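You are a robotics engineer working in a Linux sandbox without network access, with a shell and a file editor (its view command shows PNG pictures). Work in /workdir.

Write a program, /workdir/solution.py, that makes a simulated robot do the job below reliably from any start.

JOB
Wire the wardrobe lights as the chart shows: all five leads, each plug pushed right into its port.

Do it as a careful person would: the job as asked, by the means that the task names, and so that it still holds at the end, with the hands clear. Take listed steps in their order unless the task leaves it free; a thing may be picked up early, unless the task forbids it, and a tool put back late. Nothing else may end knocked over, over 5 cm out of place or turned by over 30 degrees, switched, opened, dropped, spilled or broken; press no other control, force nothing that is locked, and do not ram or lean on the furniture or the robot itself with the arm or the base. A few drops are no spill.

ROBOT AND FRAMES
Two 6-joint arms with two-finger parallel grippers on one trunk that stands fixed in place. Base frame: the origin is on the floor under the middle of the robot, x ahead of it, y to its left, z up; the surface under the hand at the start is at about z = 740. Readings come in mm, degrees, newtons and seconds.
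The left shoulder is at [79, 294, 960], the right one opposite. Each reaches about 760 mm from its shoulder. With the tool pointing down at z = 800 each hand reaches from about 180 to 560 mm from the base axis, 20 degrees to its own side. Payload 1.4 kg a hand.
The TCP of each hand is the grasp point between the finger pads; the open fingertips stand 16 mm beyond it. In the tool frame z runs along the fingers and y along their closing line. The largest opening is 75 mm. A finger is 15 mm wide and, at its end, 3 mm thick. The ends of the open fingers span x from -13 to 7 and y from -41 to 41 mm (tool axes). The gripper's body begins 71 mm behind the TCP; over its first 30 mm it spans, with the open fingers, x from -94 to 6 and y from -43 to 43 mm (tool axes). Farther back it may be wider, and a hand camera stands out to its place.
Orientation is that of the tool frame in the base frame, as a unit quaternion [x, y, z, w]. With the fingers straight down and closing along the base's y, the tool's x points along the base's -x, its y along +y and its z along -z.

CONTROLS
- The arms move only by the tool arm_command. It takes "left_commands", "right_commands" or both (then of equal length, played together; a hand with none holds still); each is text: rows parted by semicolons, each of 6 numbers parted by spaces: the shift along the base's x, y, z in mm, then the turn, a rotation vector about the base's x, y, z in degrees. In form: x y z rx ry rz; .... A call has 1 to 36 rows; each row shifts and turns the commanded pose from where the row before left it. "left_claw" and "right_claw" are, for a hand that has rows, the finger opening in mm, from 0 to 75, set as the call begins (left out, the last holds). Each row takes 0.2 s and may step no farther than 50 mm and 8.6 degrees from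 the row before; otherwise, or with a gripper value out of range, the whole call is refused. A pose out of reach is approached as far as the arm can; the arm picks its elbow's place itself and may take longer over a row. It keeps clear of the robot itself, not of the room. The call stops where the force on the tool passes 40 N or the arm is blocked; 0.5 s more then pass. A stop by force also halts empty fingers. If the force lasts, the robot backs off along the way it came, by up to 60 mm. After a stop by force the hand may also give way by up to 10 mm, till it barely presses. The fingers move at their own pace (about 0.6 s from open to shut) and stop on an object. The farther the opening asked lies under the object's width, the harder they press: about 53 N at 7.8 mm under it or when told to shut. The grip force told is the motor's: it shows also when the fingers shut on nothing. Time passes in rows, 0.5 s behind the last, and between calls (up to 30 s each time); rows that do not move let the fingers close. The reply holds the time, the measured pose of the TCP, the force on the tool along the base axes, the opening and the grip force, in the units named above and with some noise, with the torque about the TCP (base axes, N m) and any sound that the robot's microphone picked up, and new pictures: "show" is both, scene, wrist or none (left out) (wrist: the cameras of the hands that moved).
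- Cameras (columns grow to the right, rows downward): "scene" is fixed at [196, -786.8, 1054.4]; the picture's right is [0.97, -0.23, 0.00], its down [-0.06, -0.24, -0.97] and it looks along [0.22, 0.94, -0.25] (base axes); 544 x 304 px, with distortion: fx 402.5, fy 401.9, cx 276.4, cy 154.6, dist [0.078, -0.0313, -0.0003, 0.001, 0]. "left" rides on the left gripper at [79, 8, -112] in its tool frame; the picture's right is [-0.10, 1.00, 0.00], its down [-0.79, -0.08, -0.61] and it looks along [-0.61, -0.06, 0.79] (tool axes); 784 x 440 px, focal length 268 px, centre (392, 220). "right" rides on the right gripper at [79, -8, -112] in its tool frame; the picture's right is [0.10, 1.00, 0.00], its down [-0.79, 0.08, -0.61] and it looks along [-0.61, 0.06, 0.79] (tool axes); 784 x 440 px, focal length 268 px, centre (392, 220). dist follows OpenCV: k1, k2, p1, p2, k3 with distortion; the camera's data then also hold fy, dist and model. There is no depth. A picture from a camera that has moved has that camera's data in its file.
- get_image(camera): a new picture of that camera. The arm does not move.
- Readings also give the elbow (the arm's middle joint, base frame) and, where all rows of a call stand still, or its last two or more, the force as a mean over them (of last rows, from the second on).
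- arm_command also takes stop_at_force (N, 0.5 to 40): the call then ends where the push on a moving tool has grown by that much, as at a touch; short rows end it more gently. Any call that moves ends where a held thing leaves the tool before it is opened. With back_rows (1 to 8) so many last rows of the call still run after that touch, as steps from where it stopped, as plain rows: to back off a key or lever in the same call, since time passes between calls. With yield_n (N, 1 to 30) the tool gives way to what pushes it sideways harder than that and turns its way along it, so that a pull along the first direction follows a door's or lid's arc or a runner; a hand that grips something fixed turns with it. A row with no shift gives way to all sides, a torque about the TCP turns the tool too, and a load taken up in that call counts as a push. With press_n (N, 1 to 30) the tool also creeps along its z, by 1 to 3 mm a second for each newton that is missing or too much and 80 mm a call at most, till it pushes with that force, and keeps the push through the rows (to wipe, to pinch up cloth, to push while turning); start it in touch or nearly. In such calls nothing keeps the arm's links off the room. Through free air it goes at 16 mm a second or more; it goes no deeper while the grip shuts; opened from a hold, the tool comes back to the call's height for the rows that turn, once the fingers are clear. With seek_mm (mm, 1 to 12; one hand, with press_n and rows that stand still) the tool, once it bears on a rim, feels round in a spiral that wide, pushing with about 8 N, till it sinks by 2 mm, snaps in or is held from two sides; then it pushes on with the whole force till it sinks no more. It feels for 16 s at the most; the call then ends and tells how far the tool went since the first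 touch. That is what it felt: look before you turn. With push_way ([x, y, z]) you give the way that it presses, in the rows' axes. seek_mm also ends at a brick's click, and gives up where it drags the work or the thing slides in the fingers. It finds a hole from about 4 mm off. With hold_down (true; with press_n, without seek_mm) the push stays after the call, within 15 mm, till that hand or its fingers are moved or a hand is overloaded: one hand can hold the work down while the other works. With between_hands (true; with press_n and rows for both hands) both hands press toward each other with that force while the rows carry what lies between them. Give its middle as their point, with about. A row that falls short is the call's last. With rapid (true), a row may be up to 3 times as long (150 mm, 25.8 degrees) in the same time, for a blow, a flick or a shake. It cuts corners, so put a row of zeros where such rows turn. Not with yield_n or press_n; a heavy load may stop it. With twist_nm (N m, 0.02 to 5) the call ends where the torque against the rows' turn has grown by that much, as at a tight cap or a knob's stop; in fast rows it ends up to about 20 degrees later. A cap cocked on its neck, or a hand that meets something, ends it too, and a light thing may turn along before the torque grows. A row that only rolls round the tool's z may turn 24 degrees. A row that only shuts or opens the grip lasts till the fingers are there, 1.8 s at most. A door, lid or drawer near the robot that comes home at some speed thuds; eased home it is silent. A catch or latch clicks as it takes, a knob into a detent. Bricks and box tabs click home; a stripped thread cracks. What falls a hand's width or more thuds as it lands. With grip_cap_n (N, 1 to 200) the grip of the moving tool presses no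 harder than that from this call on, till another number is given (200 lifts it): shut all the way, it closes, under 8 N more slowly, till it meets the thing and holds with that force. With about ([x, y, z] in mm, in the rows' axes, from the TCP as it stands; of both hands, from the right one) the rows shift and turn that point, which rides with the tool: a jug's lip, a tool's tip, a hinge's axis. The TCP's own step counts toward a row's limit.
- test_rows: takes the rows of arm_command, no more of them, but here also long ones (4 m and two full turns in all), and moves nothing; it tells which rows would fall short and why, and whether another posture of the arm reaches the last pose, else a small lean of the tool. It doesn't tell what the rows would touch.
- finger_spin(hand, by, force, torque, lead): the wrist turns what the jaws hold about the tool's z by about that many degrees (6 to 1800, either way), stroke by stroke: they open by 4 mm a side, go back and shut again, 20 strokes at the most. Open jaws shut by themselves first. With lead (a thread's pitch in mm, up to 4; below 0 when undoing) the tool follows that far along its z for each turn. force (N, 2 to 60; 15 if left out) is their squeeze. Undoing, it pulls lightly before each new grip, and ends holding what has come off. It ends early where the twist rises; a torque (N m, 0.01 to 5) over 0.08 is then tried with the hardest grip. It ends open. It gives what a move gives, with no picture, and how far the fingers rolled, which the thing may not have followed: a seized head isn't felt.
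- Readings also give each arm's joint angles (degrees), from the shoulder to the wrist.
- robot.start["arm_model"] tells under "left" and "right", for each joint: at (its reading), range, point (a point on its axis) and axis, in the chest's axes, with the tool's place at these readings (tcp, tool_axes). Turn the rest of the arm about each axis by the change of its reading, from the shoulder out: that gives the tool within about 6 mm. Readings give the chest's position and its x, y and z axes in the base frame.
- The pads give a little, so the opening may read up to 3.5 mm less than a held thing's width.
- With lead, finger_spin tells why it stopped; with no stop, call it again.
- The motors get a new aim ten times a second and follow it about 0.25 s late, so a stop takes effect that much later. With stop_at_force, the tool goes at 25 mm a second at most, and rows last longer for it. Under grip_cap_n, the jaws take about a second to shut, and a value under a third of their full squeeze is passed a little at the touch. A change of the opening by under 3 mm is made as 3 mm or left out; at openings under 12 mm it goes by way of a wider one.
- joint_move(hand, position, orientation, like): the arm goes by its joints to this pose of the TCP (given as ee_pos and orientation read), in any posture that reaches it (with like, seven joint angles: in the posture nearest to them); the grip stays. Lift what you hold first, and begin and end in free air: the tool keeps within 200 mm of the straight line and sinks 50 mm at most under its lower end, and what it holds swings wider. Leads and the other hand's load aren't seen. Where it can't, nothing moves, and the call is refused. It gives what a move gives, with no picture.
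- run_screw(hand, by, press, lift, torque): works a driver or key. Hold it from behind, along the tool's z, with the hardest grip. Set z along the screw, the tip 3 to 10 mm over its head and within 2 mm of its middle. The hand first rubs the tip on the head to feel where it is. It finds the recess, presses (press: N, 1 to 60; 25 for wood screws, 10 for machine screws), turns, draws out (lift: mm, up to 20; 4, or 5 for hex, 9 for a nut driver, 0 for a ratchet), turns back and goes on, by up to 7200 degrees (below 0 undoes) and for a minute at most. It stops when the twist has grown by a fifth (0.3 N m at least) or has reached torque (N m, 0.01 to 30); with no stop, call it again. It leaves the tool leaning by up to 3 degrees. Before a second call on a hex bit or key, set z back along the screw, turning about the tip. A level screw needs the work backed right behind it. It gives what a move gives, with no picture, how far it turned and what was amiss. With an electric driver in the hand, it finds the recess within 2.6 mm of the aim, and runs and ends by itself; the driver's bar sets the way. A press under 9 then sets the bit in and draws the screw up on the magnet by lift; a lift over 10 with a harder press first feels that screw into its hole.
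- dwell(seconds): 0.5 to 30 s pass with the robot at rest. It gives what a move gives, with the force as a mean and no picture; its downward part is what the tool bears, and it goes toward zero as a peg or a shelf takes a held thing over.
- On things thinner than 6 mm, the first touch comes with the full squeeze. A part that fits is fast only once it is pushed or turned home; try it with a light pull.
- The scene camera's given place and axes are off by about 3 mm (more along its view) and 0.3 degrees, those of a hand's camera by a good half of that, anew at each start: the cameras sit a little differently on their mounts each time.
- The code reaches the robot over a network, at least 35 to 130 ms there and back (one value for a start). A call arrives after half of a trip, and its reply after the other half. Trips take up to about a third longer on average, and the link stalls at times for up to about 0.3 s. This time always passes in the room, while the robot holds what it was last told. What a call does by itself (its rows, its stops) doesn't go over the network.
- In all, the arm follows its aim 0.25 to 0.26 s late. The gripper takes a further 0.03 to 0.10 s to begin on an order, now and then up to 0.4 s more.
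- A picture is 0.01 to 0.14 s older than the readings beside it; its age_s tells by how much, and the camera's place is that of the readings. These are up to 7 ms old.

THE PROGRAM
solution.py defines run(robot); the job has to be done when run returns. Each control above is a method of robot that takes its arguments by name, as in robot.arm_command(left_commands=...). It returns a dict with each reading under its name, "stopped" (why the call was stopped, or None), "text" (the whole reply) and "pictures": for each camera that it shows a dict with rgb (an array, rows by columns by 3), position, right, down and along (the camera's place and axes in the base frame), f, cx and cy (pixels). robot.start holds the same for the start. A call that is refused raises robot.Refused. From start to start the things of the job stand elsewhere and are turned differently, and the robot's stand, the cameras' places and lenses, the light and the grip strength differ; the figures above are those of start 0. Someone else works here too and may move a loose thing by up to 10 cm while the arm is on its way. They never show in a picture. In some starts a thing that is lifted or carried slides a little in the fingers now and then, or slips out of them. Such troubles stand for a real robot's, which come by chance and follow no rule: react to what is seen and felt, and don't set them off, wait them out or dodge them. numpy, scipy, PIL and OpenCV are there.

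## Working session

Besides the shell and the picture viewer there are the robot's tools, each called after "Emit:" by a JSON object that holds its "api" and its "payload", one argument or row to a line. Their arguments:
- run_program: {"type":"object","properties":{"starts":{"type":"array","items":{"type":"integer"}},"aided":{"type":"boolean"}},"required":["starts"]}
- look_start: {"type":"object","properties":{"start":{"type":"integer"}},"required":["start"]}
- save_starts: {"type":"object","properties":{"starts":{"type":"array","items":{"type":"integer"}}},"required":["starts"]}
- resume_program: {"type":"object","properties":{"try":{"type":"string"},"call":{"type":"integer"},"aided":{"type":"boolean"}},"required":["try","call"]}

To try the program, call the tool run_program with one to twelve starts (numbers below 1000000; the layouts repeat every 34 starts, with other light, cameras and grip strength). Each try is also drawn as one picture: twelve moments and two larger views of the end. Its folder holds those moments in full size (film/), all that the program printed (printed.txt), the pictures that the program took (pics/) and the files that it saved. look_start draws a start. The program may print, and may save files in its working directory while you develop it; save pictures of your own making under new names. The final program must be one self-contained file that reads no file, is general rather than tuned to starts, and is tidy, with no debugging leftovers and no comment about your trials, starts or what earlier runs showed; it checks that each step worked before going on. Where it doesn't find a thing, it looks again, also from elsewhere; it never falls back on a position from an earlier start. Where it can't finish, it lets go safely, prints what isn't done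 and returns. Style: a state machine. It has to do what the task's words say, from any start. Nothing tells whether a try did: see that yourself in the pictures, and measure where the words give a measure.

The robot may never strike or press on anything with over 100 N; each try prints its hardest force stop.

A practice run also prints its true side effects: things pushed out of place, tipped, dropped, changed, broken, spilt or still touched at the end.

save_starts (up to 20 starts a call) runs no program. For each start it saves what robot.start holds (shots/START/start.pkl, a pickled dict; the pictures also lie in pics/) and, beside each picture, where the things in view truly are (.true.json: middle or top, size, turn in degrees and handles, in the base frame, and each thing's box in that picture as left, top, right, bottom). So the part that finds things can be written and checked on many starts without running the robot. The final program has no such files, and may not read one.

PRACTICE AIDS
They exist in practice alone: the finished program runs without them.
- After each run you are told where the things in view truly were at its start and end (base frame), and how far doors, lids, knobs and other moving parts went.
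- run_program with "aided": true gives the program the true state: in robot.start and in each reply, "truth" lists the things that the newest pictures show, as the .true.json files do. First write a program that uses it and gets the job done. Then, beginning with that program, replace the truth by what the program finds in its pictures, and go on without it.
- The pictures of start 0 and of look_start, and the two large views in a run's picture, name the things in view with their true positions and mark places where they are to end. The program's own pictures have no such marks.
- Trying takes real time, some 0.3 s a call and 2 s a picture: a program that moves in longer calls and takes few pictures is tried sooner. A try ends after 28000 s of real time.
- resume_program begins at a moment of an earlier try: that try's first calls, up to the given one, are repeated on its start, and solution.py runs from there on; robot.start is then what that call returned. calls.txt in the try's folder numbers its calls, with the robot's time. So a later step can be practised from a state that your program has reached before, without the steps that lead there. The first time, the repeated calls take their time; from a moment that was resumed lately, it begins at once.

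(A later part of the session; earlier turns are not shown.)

Emit:
{"api": "run_program", "payload": {
  "starts": [2,3,4,5,6,7,8,9,10,11,14,32],
  "aided": true
}}

```text
start 2: the program ran to its end; ended at 981 s after 293 calls; force stops 0; side effects: none; picture: runs/013_start2/film.png
truly, at the start (base frame, mm): red light lead middle [298.0, 292.0, 758.0]; red barrel plug middle [375.0, 333.0, 760.0], turned -89.0 degrees; red barrel plug middle [376.0, 253.0, 760.0], turned -89.0 degrees; black light lead middle [299.0, 172.0, 758.0]; black barrel plug middle [376.0, 213.0, 760.0], turned -89.0 degrees; black barrel plug middle [377.0, 133.0, 760.0], turned -89.0 degrees; white light lead middle [273.0, 27.0, 757.0]; white barrel plug middle [378.0, 90.0, 760.0], turned -89.0 degrees; white barrel plug middle [379.0, -34.0, 760.0], turned -89.0 degrees; white light lead middle [275.0, -143.0, 757.0]; white barrel plug middle [380.0, -80.0, 760.0], turned -89.0 degrees; white barrel plug middle [382.0, -204.0, 760.0], turned -89.0 degrees; white light lead middle [277.0, -313.0, 757.0]; white barrel plug middle [382.0, -250.0, 760.0], turned -89.0 degrees; white barrel plug middle [384.0, -374.0, 760.0], turned -89.0 degrees; wardrobe light panel middle [349.0, -32.0, 763.0], turned -89.0 degrees
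truly, at the end (base frame, mm): red light lead middle [385.0, 227.0, 764.0]; red barrel plug middle [444.0, 295.0, 773.0], turned -74.0 degrees; red barrel plug middle [472.0, 200.0, 773.0], turned -75.0 degrees; black light lead middle [424.0, 92.0, 764.0]; black barrel plug middle [483.0, 161.0, 773.0], turned -73.0 degrees; black barrel plug middle [510.0, 65.0, 773.0], turned -74.0 degrees; white light lead middle [449.0, -88.0, 763.0]; white barrel plug middle [522.0, 26.0, 773.0], turned -73.0 degrees; white barrel plug middle [571.0, -147.0, 773.0], turned -74.0 degrees; white light lead middle [476.0, -149.0, 762.0]; white barrel plug middle [533.0, -12.0, 773.0], turned -73.0 degrees; white barrel plug middle [597.0, -237.0, 773.0], turned -75.0 degrees; white light lead middle [493.0, -198.0, 763.0]; white barrel plug middle [543.0, -52.0, 773.0], turned -71.0 degrees; white barrel plug middle [608.0, -324.0, 761.0], turned -86.0 degrees; wardrobe light panel middle [460.0, -33.0, 763.0], turned -74.0 degrees

start 3: the program ran to its end; ended at 879 s after 283 calls; force stops 2, the hardest at 40 N; side effects: none; picture: runs/013_start3/film.png
truly, at the start (base frame, mm): red light lead middle [337.0, 266.0, 758.0]; red barrel plug middle [415.0, 306.0, 760.0], turned -90.0 degrees; red barrel plug middle [415.0, 226.0, 760.0], turned -90.0 degrees; black light lead middle [337.0, 146.0, 758.0]; black barrel plug middle [415.0, 186.0, 760.0], turned -90.0 degrees; black barrel plug middle [415.0, 106.0, 760.0], turned -90.0 degrees; white light lead middle [310.0, 1.0, 757.0]; white barrel plug middle [415.0, 63.0, 760.0], turned -90.0 degrees; white barrel plug middle [415.0, -61.0, 760.0], turned -90.0 degrees; white light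 lead middle [310.0, -169.0, 757.0]; white barrel plug middle [415.0, -107.0, 760.0], turned -90.0 degrees; white barrel plug middle [416.0, -231.0, 760.0], turned -90.0 degrees; white light lead middle [310.0, -339.0, 757.0]; white barrel plug middle [416.0, -277.0, 760.0], turned -90.0 degrees; white barrel plug middle [416.0, -401.0, 760.0], turned -90.0 degrees; wardrobe light panel middle [385.0, -59.0, 763.0], turned -90.0 degrees
truly, at the end (base frame, mm): red light lead middle [422.0, 208.0, 764.0]; red barrel plug middle [484.0, 274.0, 773.0], turned -75.0 degrees; red barrel plug middle [508.0, 178.0, 773.0], turned -76.0 degrees; black light lead middle [456.0, 72.0, 764.0]; black barrel plug middle [517.0, 138.0, 773.0], turned -76.0 degrees; black barrel plug middle [542.0, 42.0, 773.0], turned -76.0 degrees; white light lead middle [474.0, -107.0, 763.0]; white barrel plug middle [551.0, 3.0, 773.0], turned -75.0 degrees; white barrel plug middle [595.0, -171.0, 773.0], turned -77.0 degrees; white light lead middle [493.0, -165.0, 762.0]; white barrel plug middle [561.0, -37.0, 773.0], turned -73.0 degrees; white barrel plug middle [611.0, -263.0, 773.0], turned -82.0 degrees; white light lead middle [541.0, -212.0, 765.0]; white barrel plug middle [571.0, -75.0, 773.0], turned -75.0 degrees; white barrel plug middle [681.0, -286.0, 763.0], turned -85.0 degrees; wardrobe light panel middle [488.0, -54.0, 763.0], turned -76.0 degrees

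start 4: the program ran to its end; ended at 952 s after 286 calls; force stops 5, the hardest at 40 N; side effects: none; picture: runs/013_start4/film.png
truly, at the start (base frame, mm): red light lead middle [319.0, 307.0, 758.0]; red barrel plug middle [396.0, 347.0, 760.0], turned -90.0 degrees; red barrel plug middle [396.0, 267.0, 760.0], turned -90.0 degrees; black light lead middle [319.0, 187.0, 758.0]; black barrel plug middle [397.0, 227.0, 760.0], turned -90.0 degrees; black barrel plug middle [397.0, 147.0, 760.0], turned -90.0 degrees; white light lead middle [291.0, 42.0, 757.0]; white barrel plug middle [397.0, 104.0, 760.0], turned -90.0 degrees; white barrel plug middle [397.0, -20.0, 760.0], turned -90.0 degrees; white light lead middle [292.0, -128.0, 757.0]; white barrel plug middle [397.0, -66.0, 760.0], turned -90.0 degrees; white barrel plug middle [397.0, -190.0, 760.0], turned -90.0 degrees; white light lead middle [292.0, -298.0, 757.0]; white barrel plug middle [397.0, -236.0, 760.0], turned -90.0 degrees; white barrel plug middle [397.0, -360.0, 760.0], turned -90.0 degrees; wardrobe light panel middle [367.0, -18.0, 763.0], turned -90.0 degrees
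truly, at the end (base frame, mm): red light lead middle [466.0, 244.0, 761.0]; red barrel plug middle [487.0, 174.0, 771.0], turned 48.0 degrees; red barrel plug middle [537.0, 198.0, 761.0], turned 29.0 degrees; black light lead middle [508.0, 139.0, 788.0]; black barrel plug middle [548.0, 160.0, 772.0], turned -84.0 degrees; black barrel plug middle [556.0, 61.0, 773.0], turned -87.0 degrees; white light lead middle [466.0, -77.0, 763.0]; white barrel plug middle [559.0, 21.0, 773.0], turned -85.0 degrees; white barrel plug middle [573.0, -159.0, 773.0], turned -86.0 degrees; white light lead middle [479.0, -141.0, 763.0]; white barrel plug middle [563.0, -19.0, 773.0], turned -85.0 degrees; white barrel plug middle [581.0, -253.0, 773.0], turned -87.0 degrees; white light lead middle [495.0, -207.0, 766.0]; white barrel plug middle [565.0, -60.0, 773.0], turned -84.0 degrees; white barrel plug middle [583.0, -346.0, 772.0], turned -91.0 degrees; wardrobe light panel middle [488.0, -25.0, 763.0], turned -86.0 degrees

start 5: the program ran to its end; ended at 912 s after 284 calls; force stops 3, the hardest at 40 N; side effects: none; picture: runs/013_start5/film.png
truly, at the start (base frame, mm): red light lead middle [289.0, 188.0, 758.0]; red barrel plug middle [364.0, 230.0, 760.0], turned -88.0 degrees; red barrel plug middle [367.0, 150.0, 760.0], turned -88.0 degrees; black light lead middle [293.0, 68.0, 758.0]; black barrel plug middle [369.0, 110.0, 760.0], turned -88.0 degrees; black barrel plug middle [372.0, 30.0, 760.0], turned -88.0 degrees; white light lead middle [270.0, -78.0, 757.0]; white barrel plug middle [373.0, -13.0, 760.0], turned -88.0 degrees; white barrel plug middle [377.0, -137.0, 760.0], turned -88.0 degrees; white light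 lead middle [276.0, -248.0, 757.0]; white barrel plug middle [379.0, -183.0, 760.0], turned -88.0 degrees; white barrel plug middle [383.0, -307.0, 760.0], turned -88.0 degrees; white light lead middle [282.0, -418.0, 757.0]; white barrel plug middle [385.0, -353.0, 760.0], turned -88.0 degrees; white barrel plug middle [389.0, -476.0, 760.0], turned -88.0 degrees; wardrobe light panel middle [347.0, -136.0, 763.0], turned -88.0 degrees
truly, at the end (base frame, mm): red light lead middle [370.0, 138.0, 764.0]; red barrel plug middle [431.0, 205.0, 773.0], turned -75.0 degrees; red barrel plug middle [456.0, 108.0, 773.0], turned -76.0 degrees; black light lead middle [405.0, 2.0, 764.0]; black barrel plug middle [466.0, 69.0, 773.0], turned -75.0 degrees; black barrel plug middle [491.0, -27.0, 773.0], turned -76.0 degrees; white light lead middle [425.0, -179.0, 763.0]; white barrel plug middle [501.0, -66.0, 773.0], turned -75.0 degrees; white barrel plug middle [545.0, -240.0, 773.0], turned -77.0 degrees; white light lead middle [447.0, -235.0, 762.0]; white barrel plug middle [509.0, -106.0, 773.0], turned -73.0 degrees; white barrel plug middle [567.0, -333.0, 772.0], turned -77.0 degrees; white light lead middle [446.0, -266.0, 762.0]; white barrel plug middle [521.0, -144.0, 773.0], turned -75.0 degrees; white barrel plug middle [557.0, -386.0, 761.0], turned -118.0 degrees; wardrobe light panel middle [439.0, -124.0, 763.0], turned -75.0 degrees

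start 6: the program ran to its end; ended at 842 s after 283 calls; force stops 0; side effects: none; picture: runs/013_start6/film.png
truly, at the start (base frame, mm): red light lead middle [355.0, 263.0, 758.0]; red barrel plug middle [433.0, 301.0, 760.0], turned -91.0 degrees; red barrel plug middle [432.0, 221.0, 760.0], turned -91.0 degrees; black light lead middle [352.0, 143.0, 758.0]; black barrel plug middle [431.0, 181.0, 760.0], turned -91.0 degrees; black barrel plug middle [429.0, 101.0, 760.0], turned -91.0 degrees; white light lead middle [321.0, -2.0, 757.0]; white barrel plug middle [428.0, 58.0, 760.0], turned -91.0 degrees; white barrel plug middle [425.0, -66.0, 760.0], turned -91.0 degrees; white light lead middle [318.0, -172.0, 757.0]; white barrel plug middle [424.0, -112.0, 760.0], turned -91.0 degrees; white barrel plug middle [422.0, -236.0, 760.0], turned -91.0 degrees; white light lead middle [314.0, -342.0, 757.0]; white barrel plug middle [421.0, -282.0, 760.0], turned -91.0 degrees; white barrel plug middle [418.0, -406.0, 760.0], turned -91.0 degrees; wardrobe light panel middle [395.0, -63.0, 763.0], turned -91.0 degrees
truly, at the end (base frame, mm): red light lead middle [445.0, 197.0, 764.0]; red barrel plug middle [506.0, 264.0, 773.0], turned -74.0 degrees; red barrel plug middle [532.0, 168.0, 773.0], turned -76.0 degrees; black light lead middle [482.0, 61.0, 764.0]; black barrel plug middle [542.0, 129.0, 773.0], turned -75.0 degrees; black barrel plug middle [568.0, 33.0, 773.0], turned -76.0 degrees; white light lead middle [503.0, -117.0, 764.0]; white barrel plug middle [578.0, -6.0, 773.0], turned -74.0 degrees; white barrel plug middle [625.0, -180.0, 773.0], turned -77.0 degrees; white light lead middle [523.0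, -174.0, 763.0]; white barrel plug middle [589.0, -46.0, 773.0], turned -72.0 degrees; white barrel plug middle [643.0, -271.0, 773.0], turned -81.0 degrees; white light lead middle [544.0, -230.0, 765.0]; white barrel plug middle [599.0, -84.0, 773.0], turned -74.0 degrees; white barrel plug middle [653.0, -362.0, 765.0], turned -118.0 degrees; wardrobe light panel middle [516.0, -64.0, 763.0], turned -75.0 degrees

start 7: the program ran to its end; ended at 923 s after 291 calls; force stops 1, the hardest at 40 N; side effects: none; picture: runs/013_start7/film.png
truly, at the start (base frame, mm): red light lead middle [358.0, 365.0, 758.0]; red barrel plug middle [437.0, 402.0, 760.0], turned -92.0 degrees; red barrel plug middle [434.0, 322.0, 760.0], turned -92.0 degrees; black light lead middle [354.0, 245.0, 758.0]; black barrel plug middle [433.0, 282.0, 760.0], turned -92.0 degrees; black barrel plug middle [430.0, 202.0, 760.0], turned -92.0 degrees; white light lead middle [321.0, 101.0, 757.0]; white barrel plug middle [429.0, 159.0, 760.0], turned -92.0 degrees; white barrel plug middle [424.0, 35.0, 760.0], turned -92.0 degrees; white light lead middle [315.0, -69.0, 757.0]; white barrel plug middle [423.0, -11.0, 760.0], turned -92.0 degrees; white barrel plug middle [419.0, -135.0, 760.0], turned -92.0 degrees; white light lead middle [310.0, -239.0, 757.0]; white barrel plug middle [417.0, -181.0, 760.0], turned -92.0 degrees; white barrel plug middle [413.0, -305.0, 760.0], turned -92.0 degrees; wardrobe light panel middle [394.0, 38.0, 763.0], turned -92.0 degrees
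truly, at the end (base frame, mm): red light lead middle [601.0, 281.0, 765.0]; red barrel plug middle [686.0, 303.0, 791.0], turned -108.0 degrees; red barrel plug middle [656.0, 212.0, 773.0], turned -104.0 degrees; black light lead middle [560.0, 143.0, 764.0]; black barrel plug middle [646.0, 173.0, 773.0], turned -103.0 degrees; black barrel plug middle [621.0, 76.0, 773.0], turned -105.0 degrees; white light lead middle [493.0, -27.0, 763.0]; white barrel plug middle [613.0, 37.0, 773.0], turned -104.0 degrees; white barrel plug middle [569.0, -138.0, 773.0], turned -104.0 degrees; white light lead middle [485.0, -92.0, 763.0]; white barrel plug middle [603.0, -2.0, 773.0], turned -103.0 degrees; white barrel plug middle [546.0, -230.0, 773.0], turned -104.0 degrees; white light lead middle [473.0, -122.0, 763.0]; white barrel plug middle [593.0, -41.0, 773.0], turned -104.0 degrees; white barrel plug middle [514.0, -285.0, 761.0], turned -148.0 degrees; wardrobe light panel middle [530.0, 16.0, 763.0], turned -104.0 degrees

start 8: the program ran to its end; ended at 824 s after 265 calls; force stops 1, the hardest at 40 N; side effects: none; picture: runs/013_start8/film.png
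truly, at the start (base frame, mm): red light lead middle [391.0, 220.0, 758.0]; red barrel plug middle [469.0, 260.0, 760.0], turned -90.0 degrees; red barrel plug middle [469.0, 180.0, 760.0], turned -90.0 degrees; black light lead middle [392.0, 100.0, 758.0]; black barrel plug middle [469.0, 140.0, 760.0], turned -90.0 degrees; black barrel plug middle [470.0, 60.0, 760.0], turned -90.0 degrees; white light lead middle [365.0, -46.0, 757.0]; white barrel plug middle [470.0, 17.0, 760.0], turned -90.0 degrees; white barrel plug middle [470.0, -107.0, 760.0], turned -90.0 degrees; white light lead middle [365.0, -216.0, 757.0]; white barrel plug middle [471.0, -153.0, 760.0], turned -90.0 degrees; white barrel plug middle [471.0, -277.0, 760.0], turned -90.0 degrees; white light lead middle [366.0, -386.0, 757.0]; white barrel plug middle [472.0, -323.0, 760.0], turned -90.0 degrees; white barrel plug middle [472.0, -447.0, 760.0], turned -90.0 degrees
truly, at the end (base frame, mm): red light lead middle [481.0, 154.0, 764.0]; red barrel plug middle [540.0, 222.0, 773.0], turned -74.0 degrees; red barrel plug middle [567.0, 126.0, 773.0], turned -75.0 degrees; black light lead middle [518.0, 19.0, 764.0]; black barrel plug middle [578.0, 87.0, 773.0], turned -74.0 degrees; black barrel plug middle [604.0, -9.0, 773.0], turned -75.0 degrees; white light lead middle [541.0, -160.0, 763.0]; white barrel plug middle [615.0, -48.0, 773.0], turned -74.0 degrees; white barrel plug middle [663.0, -221.0, 773.0], turned -76.0 degrees; white light lead middle [563.0, -222.0, 760.0]; white barrel plug middle [626.0, -86.0, 773.0], turned -74.0 degrees; white barrel plug middle [681.0, -322.0, 761.0], turned -93.0 degrees; white light lead middle [569.0, -261.0, 764.0]; white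 barrel plug middle [636.0, -125.0, 773.0], turned -74.0 degrees; white barrel plug middle [679.0, -383.0, 763.0], turned -109.0 degrees; wardrobe light panel middle [553.0, -106.0, 763.0], turned -75.0 degrees
Not done: no plug is right in LIGHT 3, LIGHT 2

start 9: the program ran to its end; ended at 961 s after 287 calls; force stops 0; side effects: none; picture: runs/013_start9/film.png
truly, at the start (base frame, mm): red light lead middle [333.0, 204.0, 758.0]; red barrel plug middle [410.0, 244.0, 760.0], turned -90.0 degrees; red barrel plug middle [410.0, 164.0, 760.0], turned -90.0 degrees; black light lead middle [333.0, 84.0, 758.0]; black barrel plug middle [410.0, 124.0, 760.0], turned -90.0 degrees; black barrel plug middle [410.0, 44.0, 760.0], turned -90.0 degrees; white light lead middle [305.0, -61.0, 757.0]; white barrel plug middle [411.0, 1.0, 760.0], turned -90.0 degrees; white barrel plug middle [411.0, -123.0, 760.0], turned -90.0 degrees; white light lead middle [306.0, -231.0, 757.0]; white barrel plug middle [411.0, -169.0, 760.0], turned -90.0 degrees; white barrel plug middle [411.0, -293.0, 760.0], turned -90.0 degrees; white light lead middle [306.0, -401.0, 757.0]; white barrel plug middle [412.0, -339.0, 760.0], turned -90.0 degrees; white barrel plug middle [412.0, -463.0, 760.0], turned -90.0 degrees; wardrobe light panel middle [381.0, -121.0, 763.0], turned -90.0 degrees
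truly, at the end (base frame, mm): red light lead middle [442.0, 140.0, 765.0]; red barrel plug middle [513.0, 196.0, 773.0], turned -85.0 degrees; red barrel plug middle [521.0, 96.0, 773.0], turned -85.0 degrees; black light lead middle [453.0, 0.0, 764.0]; black barrel plug middle [525.0, 56.0, 773.0], turned -85.0 degrees; black barrel plug middle [533.0, -43.0, 773.0], turned -86.0 degrees; white light lead middle [442.0, -180.0, 763.0]; white barrel plug middle [536.0, -83.0, 773.0], turned -85.0 degrees; white barrel plug middle [551.0, -262.0, 773.0], turned -87.0 degrees; white light lead middle [453.0, -244.0, 762.0]; white barrel plug middle [540.0, -123.0, 773.0], turned -85.0 degrees; white barrel plug middle [553.0, -356.0, 772.0], turned -90.0 degrees; white light lead middle [452.0, -283.0, 766.0]; white barrel plug middle [543.0, -163.0, 773.0], turned -85.0 degrees; white barrel plug middle [539.0, -415.0, 765.0], turned -122.0 degrees; wardrobe light panel middle [465.0, -129.0, 763.0], turned -85.0 degrees

start 10: the program ran to its end; ended at 1014 s after 298 calls; force stops 1, the hardest at 40 N; side effects: none; picture: runs/013_start10/film.png
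truly, at the start (base frame, mm): red light lead middle [316.0, 339.0, 758.0]; red barrel plug middle [395.0, 375.0, 760.0], turned -93.0 degrees; red barrel plug middle [391.0, 295.0, 760.0], turned -93.0 degrees; black light lead middle [310.0, 219.0, 758.0]; black barrel plug middle [389.0, 255.0, 760.0], turned -93.0 degrees; black barrel plug middle [385.0, 175.0, 760.0], turned -93.0 degrees; white light lead middle [274.0, 75.0, 757.0]; white barrel plug middle [383.0, 132.0, 760.0], turned -93.0 degrees; white barrel plug middle [377.0, 8.0, 760.0], turned -93.0 degrees; white light lead middle [266.0, -94.0, 757.0]; white barrel plug middle [374.0, -38.0, 760.0], turned -93.0 degrees; white barrel plug middle [368.0, -162.0, 760.0], turned -93.0 degrees; white light lead middle [257.0, -264.0, 757.0]; white barrel plug middle [366.0, -208.0, 760.0], turned -93.0 degrees; white barrel plug middle [359.0, -331.0, 760.0], turned -93.0 degrees; wardrobe light panel middle [346.0, 12.0, 763.0], turned -93.0 degrees
truly, at the end (base frame, mm): red light lead middle [521.0, 253.0, 762.0]; red barrel plug middle [592.0, 217.0, 800.0], turned 93.0 degrees; red barrel plug middle [576.0, 338.0, 760.0], turned 124.0 degrees; black light lead middle [496.0, 123.0, 763.0]; black barrel plug middle [574.0, 170.0, 772.0], turned -93.0 degrees; black barrel plug middle [569.0, 70.0, 773.0], turned -92.0 degrees; white light lead middle [463.0, -55.0, 763.0]; white barrel plug middle [568.0, 30.0, 773.0], turned -92.0 degrees; white barrel plug middle [560.0, -149.0, 773.0], turned -93.0 degrees; white light lead middle [468.0, -118.0, 762.0]; white barrel plug middle [566.0, -10.0, 773.0], turned -91.0 degrees; white barrel plug middle [555.0, -244.0, 773.0], turned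 -95.0 degrees; white light lead middle [494.0, -198.0, 765.0]; white barrel plug middle [564.0, -50.0, 773.0], turned -92.0 degrees; white barrel plug middle [569.0, -363.0, 763.0], turned -134.0 degrees; wardrobe light panel middle [491.0, -6.0, 763.0], turned -93.0 degrees

start 11: the program ran to its end; ended at 971 s after 300 calls; force stops 1, the hardest at 40 N; side effects: none; picture: runs/013_start11/film.png
truly, at the start (base frame, mm): red light lead middle [412.0, 198.0, 758.0]; red barrel plug middle [489.0, 239.0, 760.0], turned -89.0 degrees; red barrel plug middle [490.0, 159.0, 760.0], turned -89.0 degrees; black light lead middle [413.0, 78.0, 758.0]; black barrel plug middle [490.0, 119.0, 760.0], turned -89.0 degrees; black barrel plug middle [491.0, 39.0, 760.0], turned -89.0 degrees; white light lead middle [387.0, -67.0, 757.0]; white barrel plug middle [491.0, -4.0, 760.0], turned -89.0 degrees; white barrel plug middle [493.0, -128.0, 760.0], turned -89.0 degrees; white light lead middle [388.0, -237.0, 757.0]; white barrel plug middle [493.0, -174.0, 760.0], turned -89.0 degrees; white barrel plug middle [495.0, -298.0, 760.0], turned -89.0 degrees; white light lead middle [390.0, -407.0, 757.0]; white barrel plug middle [495.0, -344.0, 760.0], turned -89.0 degrees; white barrel plug middle [497.0, -468.0, 760.0], turned -89.0 degrees; wardrobe light panel middle [463.0, -127.0, 763.0], turned -89.0 degrees
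truly, at the end (base frame, mm): red light lead middle [546.0, 140.0, 764.0]; red barrel plug middle [610.0, 205.0, 773.0], turned -77.0 degrees; red barrel plug middle [631.0, 107.0, 773.0], turned -79.0 degrees; black light lead middle [575.0, 3.0, 764.0]; black barrel plug middle [639.0, 68.0, 773.0], turned -77.0 degrees; black barrel plug middle [660.0, -30.0, 773.0], turned -78.0 degrees; white light lead middle [583.0, -177.0, 761.0]; white barrel plug middle [662.0, -70.0, 771.0], turned -79.0 degrees; white barrel plug middle [701.0, -246.0, 772.0], turned -79.0 degrees; white light lead middle [639.0, -244.0, 766.0]; white barrel plug middle [677.0, -108.0, 773.0], turned -77.0 degrees; white barrel plug middle [773.0, -347.0, 789.0], turned -107.0 degrees; white light lead middle [596.0, -268.0, 762.0]; white barrel plug middle [685.0, -147.0, 773.0], turned -77.0 degrees; white barrel plug middle [687.0, -408.0, 761.0], turned -128.0 degrees; wardrobe light panel middle [603.0, -124.0, 763.0], turned -78.0 degrees

start 14: the program ran to its end; ended at 898 s after 282 calls; force stops 3, the hardest at 40 N; side effects: lit panel was pushed out of place; picture: runs/013_start14/film.png
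truly, at the start (base frame, mm): red light lead middle [411.0, 154.0, 758.0]; red barrel plug middle [488.0, 194.0, 760.0], turned -90.0 degrees; red barrel plug middle [489.0, 114.0, 760.0], turned -90.0 degrees; black light lead middle [412.0, 34.0, 758.0]; black barrel plug middle [489.0, 74.0, 760.0], turned -90.0 degrees; black barrel plug middle [490.0, -6.0, 760.0], turned -90.0 degrees; white light lead middle [385.0, -111.0, 757.0]; white barrel plug middle [490.0, -49.0, 760.0], turned -90.0 degrees; white barrel plug middle [491.0, -173.0, 760.0], turned -90.0 degrees; white light lead middle [386.0, -281.0, 757.0]; white barrel plug middle [491.0, -219.0, 760.0], turned -90.0 degrees; white barrel plug middle [492.0, -343.0, 760.0], turned -90.0 degrees; white light lead middle [387.0, -451.0, 757.0]; white barrel plug middle [492.0, -389.0, 760.0], turned -90.0 degrees; white barrel plug middle [493.0, -513.0, 760.0], turned -90.0 degrees; wardrobe light panel middle [460.0, -171.0, 763.0], turned -90.0 degrees
truly, at the end (base frame, mm): red light lead middle [611.0, 105.0, 762.0]; red barrel plug middle [674.0, 169.0, 761.0], turned -73.0 degrees; red barrel plug middle [698.0, 68.0, 773.0], turned -90.0 degrees; black light lead middle [623.0, -24.0, 764.0]; black barrel plug middle [698.0, 27.0, 773.0], turned -89.0 degrees; black barrel plug middle [699.0, -72.0, 773.0], turned -90.0 degrees; white light lead middle [599.0, -204.0, 763.0]; white barrel plug middle [700.0, -113.0, 773.0], turned -89.0 degrees; white barrel plug middle [701.0, -292.0, 773.0], turned -90.0 degrees; white light lead middle [605.0, -268.0, 761.0]; white barrel plug middle [700.0, -153.0, 773.0], turned -88.0 degrees; white barrel plug middle [697.0, -387.0, 771.0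], turned -92.0 degrees; white light lead middle [598.0, -299.0, 762.0]; white barrel plug middle [700.0, -193.0, 773.0], turned -89.0 degrees; white barrel plug middle [668.0, -452.0, 761.0], turned -138.0 degrees; wardrobe light panel middle [625.0, -153.0, 763.0], turned -89.0 degrees

start 32: the program ran to its end; ended at 821 s after 241 calls; force stops 1, the hardest at 40 N; side effects: none; picture: runs/013_start32/film.png
truly, at the start (base frame, mm): red light lead middle [292.0, 303.0, 758.0]; red barrel plug middle [370.0, 342.0, 760.0], turned -91.0 degrees; red barrel plug middle [369.0, 262.0, 760.0], turned -90.0 degrees; black light lead middle [291.0, 183.0, 758.0]; black barrel plug middle [368.0, 222.0, 760.0], turned -91.0 degrees; black barrel plug middle [368.0, 142.0, 760.0], turned -90.0 degrees; white light lead middle [261.0, 38.0, 757.0]; white barrel plug middle [367.0, 99.0, 760.0], turned -91.0 degrees; white barrel plug middle [366.0, -25.0, 760.0], turned -91.0 degrees; white light lead middle [260.0, -132.0, 757.0]; white barrel plug middle [366.0, -71.0, 760.0], turned -91.0 degrees; white barrel plug middle [364.0, -195.0, 760.0], turned -91.0 degrees; white light lead middle [258.0, -302.0, 757.0]; white barrel plug middle [364.0, -241.0, 760.0], turned -91.0 degrees; white barrel plug middle [363.0, -365.0, 760.0], turned -91.0 degrees; wardrobe light panel middle [336.0, -22.0, 763.0], turned -91.0 degrees
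truly, at the end (base frame, mm): red light lead middle [341.0, 248.0, 765.0]; red barrel plug middle [418.0, 297.0, 773.0], turned -90.0 degrees; red barrel plug middle [416.0, 197.0, 773.0], turned -91.0 degrees; black light lead middle [339.0, 108.0, 763.0]; black barrel plug middle [416.0, 157.0, 772.0], turned -90.0 degrees; black barrel plug middle [414.0, 57.0, 773.0], turned -91.0 degrees; white light lead middle [311.0, -73.0, 763.0]; white barrel plug middle [414.0, 17.0, 773.0], turned -90.0 degrees; white barrel plug middle [411.0, -163.0, 772.0], turned -91.0 degrees; white light lead middle [319.0, -136.0, 762.0]; white barrel plug middle [413.0, -23.0, 773.0], turned -90.0 degrees; white barrel plug middle [410.0, -258.0, 772.0], turned -91.0 degrees; white light lead middle [333.0, -207.0, 766.0]; white barrel plug middle [411.0, -63.0, 773.0], turned -89.0 degrees; white barrel plug middle [408.0, -353.0, 773.0], turned -92.0 degrees; wardrobe light panel middle [338.0, -22.0, 763.0], turned -91.0 degrees
```

```bash
cd /workdir && ls runs | tail -13
```

```text
012_start14
013_start10
013_start11
013_start14
013_start2
013_start3
013_start32
013_start4
013_start5
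013_start6
013_start7
013_start8
013_start9
```

```bash
cd /workdir && python3 sm.py 013_start32 013_start2 013_start6 | cut -c1-420
```

```text
##### 013_start32
 |S
3 SPLITTER 1: l g(-6.1 0.9 -0.0)0.86 h0 e(82.1 3.4 -2.6) e(83.8 0.5 -0.2) e(94.8 0.2 0.1) 'snap' p(100.1 0.6 -0.0) R(99.8 0.1 0.1)0.93 B(60 -150)(4 -0 16) |S
24 SPLITTER IN: l g(-4.3 1.1 0.3)0.73 h-0 e(85.3 1.0 0.0) e(91.9 0.2 -0.3) e(84.6 -0.7 2.9) e(93.4 -0.2 0.2) 'snap' p(99.7 0.1 0.1) R(99.8 -0.0 0.1)0.61 B(20 -110)(4 1 16) |S
46 SWITCH OUT: l g(-8.1 0.0 -0.5)0.51 h43 SLIP@51(-1.6 -0.0 0.6)0.55 e(83.0 2.2 -1.9) e(92.6 1.1 -0.7) 'snap' p(99.0 1.1 -0.4) R(99.0 -0.0 0.1)0.69 B(60 -20)(6 -0 16) |S
65 DRIVER OUT: spot0.52@66 l g(-4.1 1.2 0.6)0.62 h-0 STOP@74brace[row 7 (right hand): the arm was bl] e(83.5 -0.1 -1.7) e(88.3 0.0 -1.4) SLIP@77(1.7 0.1 -0.3)0.71 e(82.8 0.4 1.7) e(91.9 0.1 -0.1) e(91.9 -0.1 -0.2) e(77.4 -0.7 -3.8) e(80.2 0.1 -4.6) e(91.3 -0.1 -0.9) e(82.5 1.7 0.4) e(91.4 -0.4 -1.0) e(84.9 -0.7 1.1) PANEL(2 0 0)@87enter e(89.9 -0.1 -0.9) SLIP@87(0.5 -0.0 1.8)0.74 <SET_DOWN@87> <LET_GO@88> |S
94 DRIVER OUT: l g(-4.8 1.2 0.6)0.77 h1 e(82.8 0.8 -1.1) e(93.0 0.1 -0.1) 'snap' p(100.0 0.2 -0.2) R(99.4 0.1 -0.1)0.68 B(10 150)(4 -4 21) |S
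113 SWITCH IN: l g(-4.6 1.2 0.1)0.73 h7 e(84.0 1.4 -0.4) e(93.4 -0.5 0.4) 'snap' p(99.7 -0.3 0.8) R(99.8 0.1 -0.2)0.80 B(0 30)(5 -3 20) |S
132 LIGHT 1: r STOP@137grasp[row 4 (right hand): the force on t] g(-5.7 1.5 2.3)0.91 h19 e(83.0 -1.1 -1.1) e(92.1 0.8 0.1) e(83.1 0.1 0.9) e(92.1 0.8 0.1) e(82.9 1.3 -2.0) e(92.6 0.7 -0.4) 'snap' p(99.6 1.0 -0.1) R(99.5 -0.2 0.2)0.89 B(-40 70)(5 -1 15) |S
158 SPLITTER 2: r g(-5.1 2.4 2.3)0.91 h0 NOLOC@165(0.38) e(83.9 0.5 -1.7) e(92.1 0.0 0.8) e(81.9 -1.3 -0.4) e(83.8 0.2 2.2) e(93.9 -0.1 0.5) 'snap' p(98.7 0.0 0.7) R(99.6 0.1 0.1)0.93 B(10 200)(6 -1 14) |S
181 LIGHT 3: r g(-3.4 1.6 3.3)0.86 h0 e(82.3 1.9 -1.2) e(92.8 0.5 1.1) 'snap' p(99.7 0.5 0.6) R(100.5 -0.2 0.1)0.90 B(30 -120)(7 -1 17) |S
201 SPLITTER 3: r g(-1.6 2.0 2.8)0.80 h-3 e(85.3 -1.1 -0.7) e(92.9 0.1 0.2) 'snap' p(98.4 0.1 0.1) R(98.6 -0.3 0.2)0.92 B(10 200)(5 -0 16) |S
220 LIGHT 2: r g(-3.0 2.3 2.2)0.83 h-16 SLIP@225(-0.4 -0.0 2.2)0.77 e(86.7 1.8 0.5) e(92.1 -0.1 0.9) e(84.5 -1.7 2.9) e(93.6 0.1 0.6) 'snap' p(99.2 -0.3 0.8) R(99.5 -0.1 0.2)0.88 B(-10 -40)(6 -1 14) |S
real 2224
##### 013_start2
 |S
3 SPLITTER 1: l g(-6.9 0.4 -0.9)0.90 h0 e(84.0 -0.5 -1.5) e(93.3 0.4 -1.1) SLIP@15(-0.8 0.0 1.9)0.91 'snap' p(99.3 0.7 -0.8) SLIP@16(-1.0 -0.1 1.6)0.91 R(99.0 0.1 0.2)0.92 B(60 -150)(5 -1 16) |S
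23 SPLITTER IN: l g(-6.3 0.9 0.3)0.58 h-0 e(83.4 0.6 -0.3) e(93.1 -0.3 -0.4) 'snap' p(99.6 -0.2 0.2) SLIP@36(0.4 -0.0 -0.3)0.29 R(99.7 0.1 0.1)0.50 B(20 -110)(6 2 15) |S
43 SWITCH OUT: l g(-5.6 -0.1 -1.6)0.58 h43 e(84.7 -1.6 -0.4) e(88.0 2.3 -3.1) e(86.0 -0.3 2.8) e(92.4 1.0 1.2) SLIP@56(-1.8 -0.0 -0.2)0.39 e(92.0 0.9 0.6) e(91.7 1.0 0.5) SLIP@58(-1.7 -0.0 0.6)0.41 e(68.8 -0.3 -7.1) SLIP@59(-1.6 -0.0 1.0)0.58 e(88.1 -0.7 -2.8) e(83.2 0.4 -0.5) SLIP@61(-1.7 -0.1 0.9)0.58 e(90.7 1.1 -0.2) SLIP@62(-1.7 -0.0 1.5)0.52 e(83.5 -3.3 -0.8) e(88.5 -2.4 -2.1) SLIP@64(-1.9 -0.0 1.3)0.54 <SET_DOW
71 SWITCH OUT: l g(-5.9 0.7 -1.0)0.55 h18 e(84.1 -0.7 -0.2) e(93.7 -0.0 -0.5) 'snap' p(99.6 -0.0 -0.6) R(99.4 0.1 0.2)0.64 B(60 -20)(7 1 16) |S
90 DRIVER OUT: spot0.53@91 l g(-5.8 0.8 -1.7)0.67 h-0 e(82.5 -1.5 -0.7) e(92.3 -0.5 0.0) e(83.8 -0.0 1.4) e(92.5 -0.4 0.4) 'snap' p(99.5 -0.0 0.2) R(99.5 0.1 -0.0)0.72 B(0 150)(6 1 16) |S
111 SWITCH IN: l g(-6.4 0.3 -2.0)0.75 h10 e(83.4 -0.6 -1.0) e(93.1 0.3 -0.1) 'snap' p(99.3 0.4 0.2) R(99.1 0.1 -0.2)0.80 B(-10 30)(7 -0 16) |S
130 LIGHT 1: r g(-8.0 -1.0 -1.0)0.70 h19 e(83.1 -0.7 0.0) e(93.5 0.3 -0.4) 'snap' p(100.7 0.3 -0.7) R(100.0 -0.2 -0.0)0.84 B(-40 70)(7 -2 17) |S
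150 SPLITTER 2: r g(-6.3 -0.1 -1.5)0.84 h-0 e(83.0 -2.3 -2.5) e(93.5 0.1 -0.6) 'snap' p(99.8 0.0 0.1) R(99.5 0.1 0.1)0.88 B(-30 200)(6 -1 17) |S
170 LIGHT 3: r g(-6.4 -0.5 0.2)0.85 h0 STOP@179brace[row 7 (left hand): the arm was blo] e(83.5 -0.5 -1.4) e(94.2 -0.0 0.0) PANEL(22 -3 3)@183push NOLOC@183(0.27) <LET_GO@183> MOVED@184let_go(-25 0 -20)x1 |S
189 LIGHT 3: r g(-7.0 -0.5 -1.0)0.82 h10 STOP@198brace[row 7 (left hand): the arm was blo] e(83.7 -1.3 -1.5) e(94.5 -0.3 -0.4) PANEL(20 -1 3)@202push NOLOC@202(0.25) <LET_GO@202> MOVED@203let_go(-8 0 -18)x1 |S
208 SPLITTER 3: r g(-5.7 -0.3 -1.1)0.74 h1 e(84.3 -1.4 -2.5) e(94.5 -0.2 -0.2) 'snap' p(100.4 -0.2 -0.9) R(99.6 0.1 0.2)0.84 B(30 140)(1 4 23) |S
227 LIGHT 2: r g(-6.7 -0.3 -0.8)0.64 h-20 e(82.4 0.5 -1.8) e(92.9 0.9 -0.1) 'snap' p(99.5 0.8 0.2) R(100.0 0.1 0.2)0.90 B(-40 -60)(4 4 20) |S
246 LIGHT 3: r g(-4.6 -0.1 0.2)0.85 h-48 SLIP@251(-1.8 0.1 0.9)0.72 STOP@255brace[row 7 (left hand): the arm was blo] e(82.2 0.4 -2.0) e(95.4 -0.6 -0.2) SLIP@258(-2.1 0.1 2.0)0.88 PANEL(23 0 3)@259push p(96.5 -0.5 14.2) SLIP@259(-0.9 0.1 2.1)0.46 STOP@260push[row 7 (left hand): the arm was blo] PANEL(16 0 2)@262push p(99.4 3.8 8.8) SLIP@262(0.4 0.0 0.6)0.22 STOP@263push[row 7 (left hand): the arm was blo] PANEL(11 0 
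272 LIGHT 3: r g(-5.6 -1.0 0.8)0.83 h-9 STOP@282brace[row 7 (left hand): the arm was blo] e(81.0 -0.3 -4.6) e(83.9 1.3 -1.6) e(95.4 0.2 1.5) PANEL(19 3 3)@287push NOLOC@287(0.16) <LET_GO@287> MOVED@288let_go(-11 6 -18)x1 |S
real 2604
##### 013_start6
 |S
3 SPLITTER 1: l g(-4.1 1.6 0.0)0.88 h0 e(82.7 0.8 -2.0) e(93.9 0.6 -0.8) SLIP@15(-0.8 -0.1 1.6)0.91 'snap' p(99.6 0.5 -0.6) R(99.4 0.4 0.1)0.93 B(-10 -140)(6 -0 16) |S
23 SPLITTER IN: l g(-5.8 1.8 0.1)0.70 h0 e(84.1 0.7 -0.5) e(94.9 0.1 -0.6) 'snap' p(100.1 0.2 -0.6) R(99.1 0.8 0.1)0.56 B(-20 -100)(6 0 18) |S
43 SWITCH OUT: l g(-4.8 2.3 0.2)0.68 h43 SLIP@48(1.7 0.1 -0.3)0.70 e(84.4 -0.5 -2.0) e(93.4 -0.3 -0.7) 'snap' p(99.1 -0.3 -0.8) R(99.6 0.2 0.1)0.72 B(-10 20)(6 -0 16) |S
62 DRIVER OUT: l g(-6.5 2.1 -0.3)0.72 h0 e(83.5 -1.9 0.5) e(89.8 0.8 -2.5) e(83.9 0.5 2.2) e(92.7 -0.7 -0.3) 'snap' p(99.3 -0.2 -0.1) R(99.4 0.1 -0.1)0.82 B(-50 180)(6 -0 17) |S
83 SWITCH IN: l g(-3.5 1.7 -0.0)0.75 h8 e(82.9 -0.4 -2.2) e(92.6 -0.2 0.5) 'snap' p(99.1 0.1 0.4) R(99.1 0.0 -0.1)0.82 B(-20 40)(5 -1 17) |S
102 LIGHT 1: r g(-6.5 0.5 -0.3)0.85 h15 SLIP@108(-0.4 0.0 2.1)0.61 e(83.8 -1.4 0.0) e(93.8 -0.7 0.3) 'snap' p(99.0 -0.8 0.3) SLIP@115(-1.7 0.1 1.3)0.81 R(99.8 0.0 0.1)0.87 B(-40 50)(6 -2 16) |S
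122 SPLITTER 2: r g(-5.4 -0.3 -0.8)0.80 h0 e(82.4 -2.3 -2.1) e(84.8 -0.7 -0.1) e(93.5 0.3 0.3) 'snap' p(99.3 -0.0 0.3) R(99.4 -0.0 0.2)0.92 B(-30 190)(5 -0 14) |S
143 LIGHT 3: r g(-5.3 -0.3 0.6)0.83 h0 STOP@152brace[row 7 (left hand): the arm was blo] e(82.5 0.9 -3.0) e(93.9 0.1 0.1) PANEL(25 -2 3)@156push p(110.8 2.2 10.3) SLIP@156(1.4 0.0 -1.9)0.58 STOP@157push[row 7 (left hand): the arm was blo] PANEL(9 -2 1)@159push p(110.8 -2.4 20.1) SLIP@159(-2.6 0.0 -2.5)0.30 STOP@160push[row 7 (left hand): the arm was blo] p(141.6 -4.0 44.8) SLIP@162(-1.2 0.0 -1.2)0.15 MOVED@164release
169 SPLITTER 3: r spot0.55@171 g(-4.6 0.6 -0.4)0.81 h43 e(83.7 0.2 1.9) SLIP@180(-1.5 0.2 1.6)0.82 e(92.8 -0.3 -0.5) 'snap' p(99.3 -0.6 -0.5) R(99.3 -0.3 0.2)0.91 B(0 130)(0 3 23) |S
189 LIGHT 3: r g(-10.1 -3.2 4.1)0.47 h-42 <LET_GO@193> |S
198 LIGHT 2: r g(-4.9 -0.2 -0.6)0.72 h-19 STOP@207brace[row 7 (left hand): the arm was blo] e(81.1 0.2 -4.4) e(83.9 -0.7 0.5) e(92.9 0.8 0.7) PANEL(18 -1 3)@212push p(95.0 0.5 7.0) SLIP@212(0.8 -0.1 -6.4)0.90 STOP@213push[row 7 (left hand): the arm was blo] PANEL(15 -1 2)@215push p(95.2 0.5 8.8) STOP@216push[row 7 (left hand): the arm was blo] PANEL(17 0 2)@218push p(95.1 0.6 10.1) SLIP@218(-0.3 -0.1 3.9)0.51 R(100.4
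225 LIGHT 2: spot0.24@226 |S
229 LIGHT 3: r g(-4.1 -2.8 0.7)0.45 h-36 SLIP@234(0.1 -0.1 -0.6)0.24 STOP@238brace[row 7 (left hand): the arm was blo] e(82.5 1.5 -2.5) SLIP@240(-0.3 -0.1 -1.0)0.25 e(94.3 2.6 2.7) PANEL(21 3 3)@242push p(93.4 5.7 1.5) SLIP@242(0.9 0.0 -1.8)0.29 STOP@243push[row 7 (left hand): the arm was blo] PANEL(16 2 2)@245push NOLOC@245(0.19) <LET_GO@245> MOVED@246let_go(-2 9 -25)x1 REACH@248withdraw |S
252 LIGHT 2: spot0.18@253 |S |S
259 LIGHT 2: spot0.21@260 |S
263 LIGHT 2: spot0.20@264 |S |S
270 LIGHT 2: spot0.23@271 |S |S |S |S
real 2128
```

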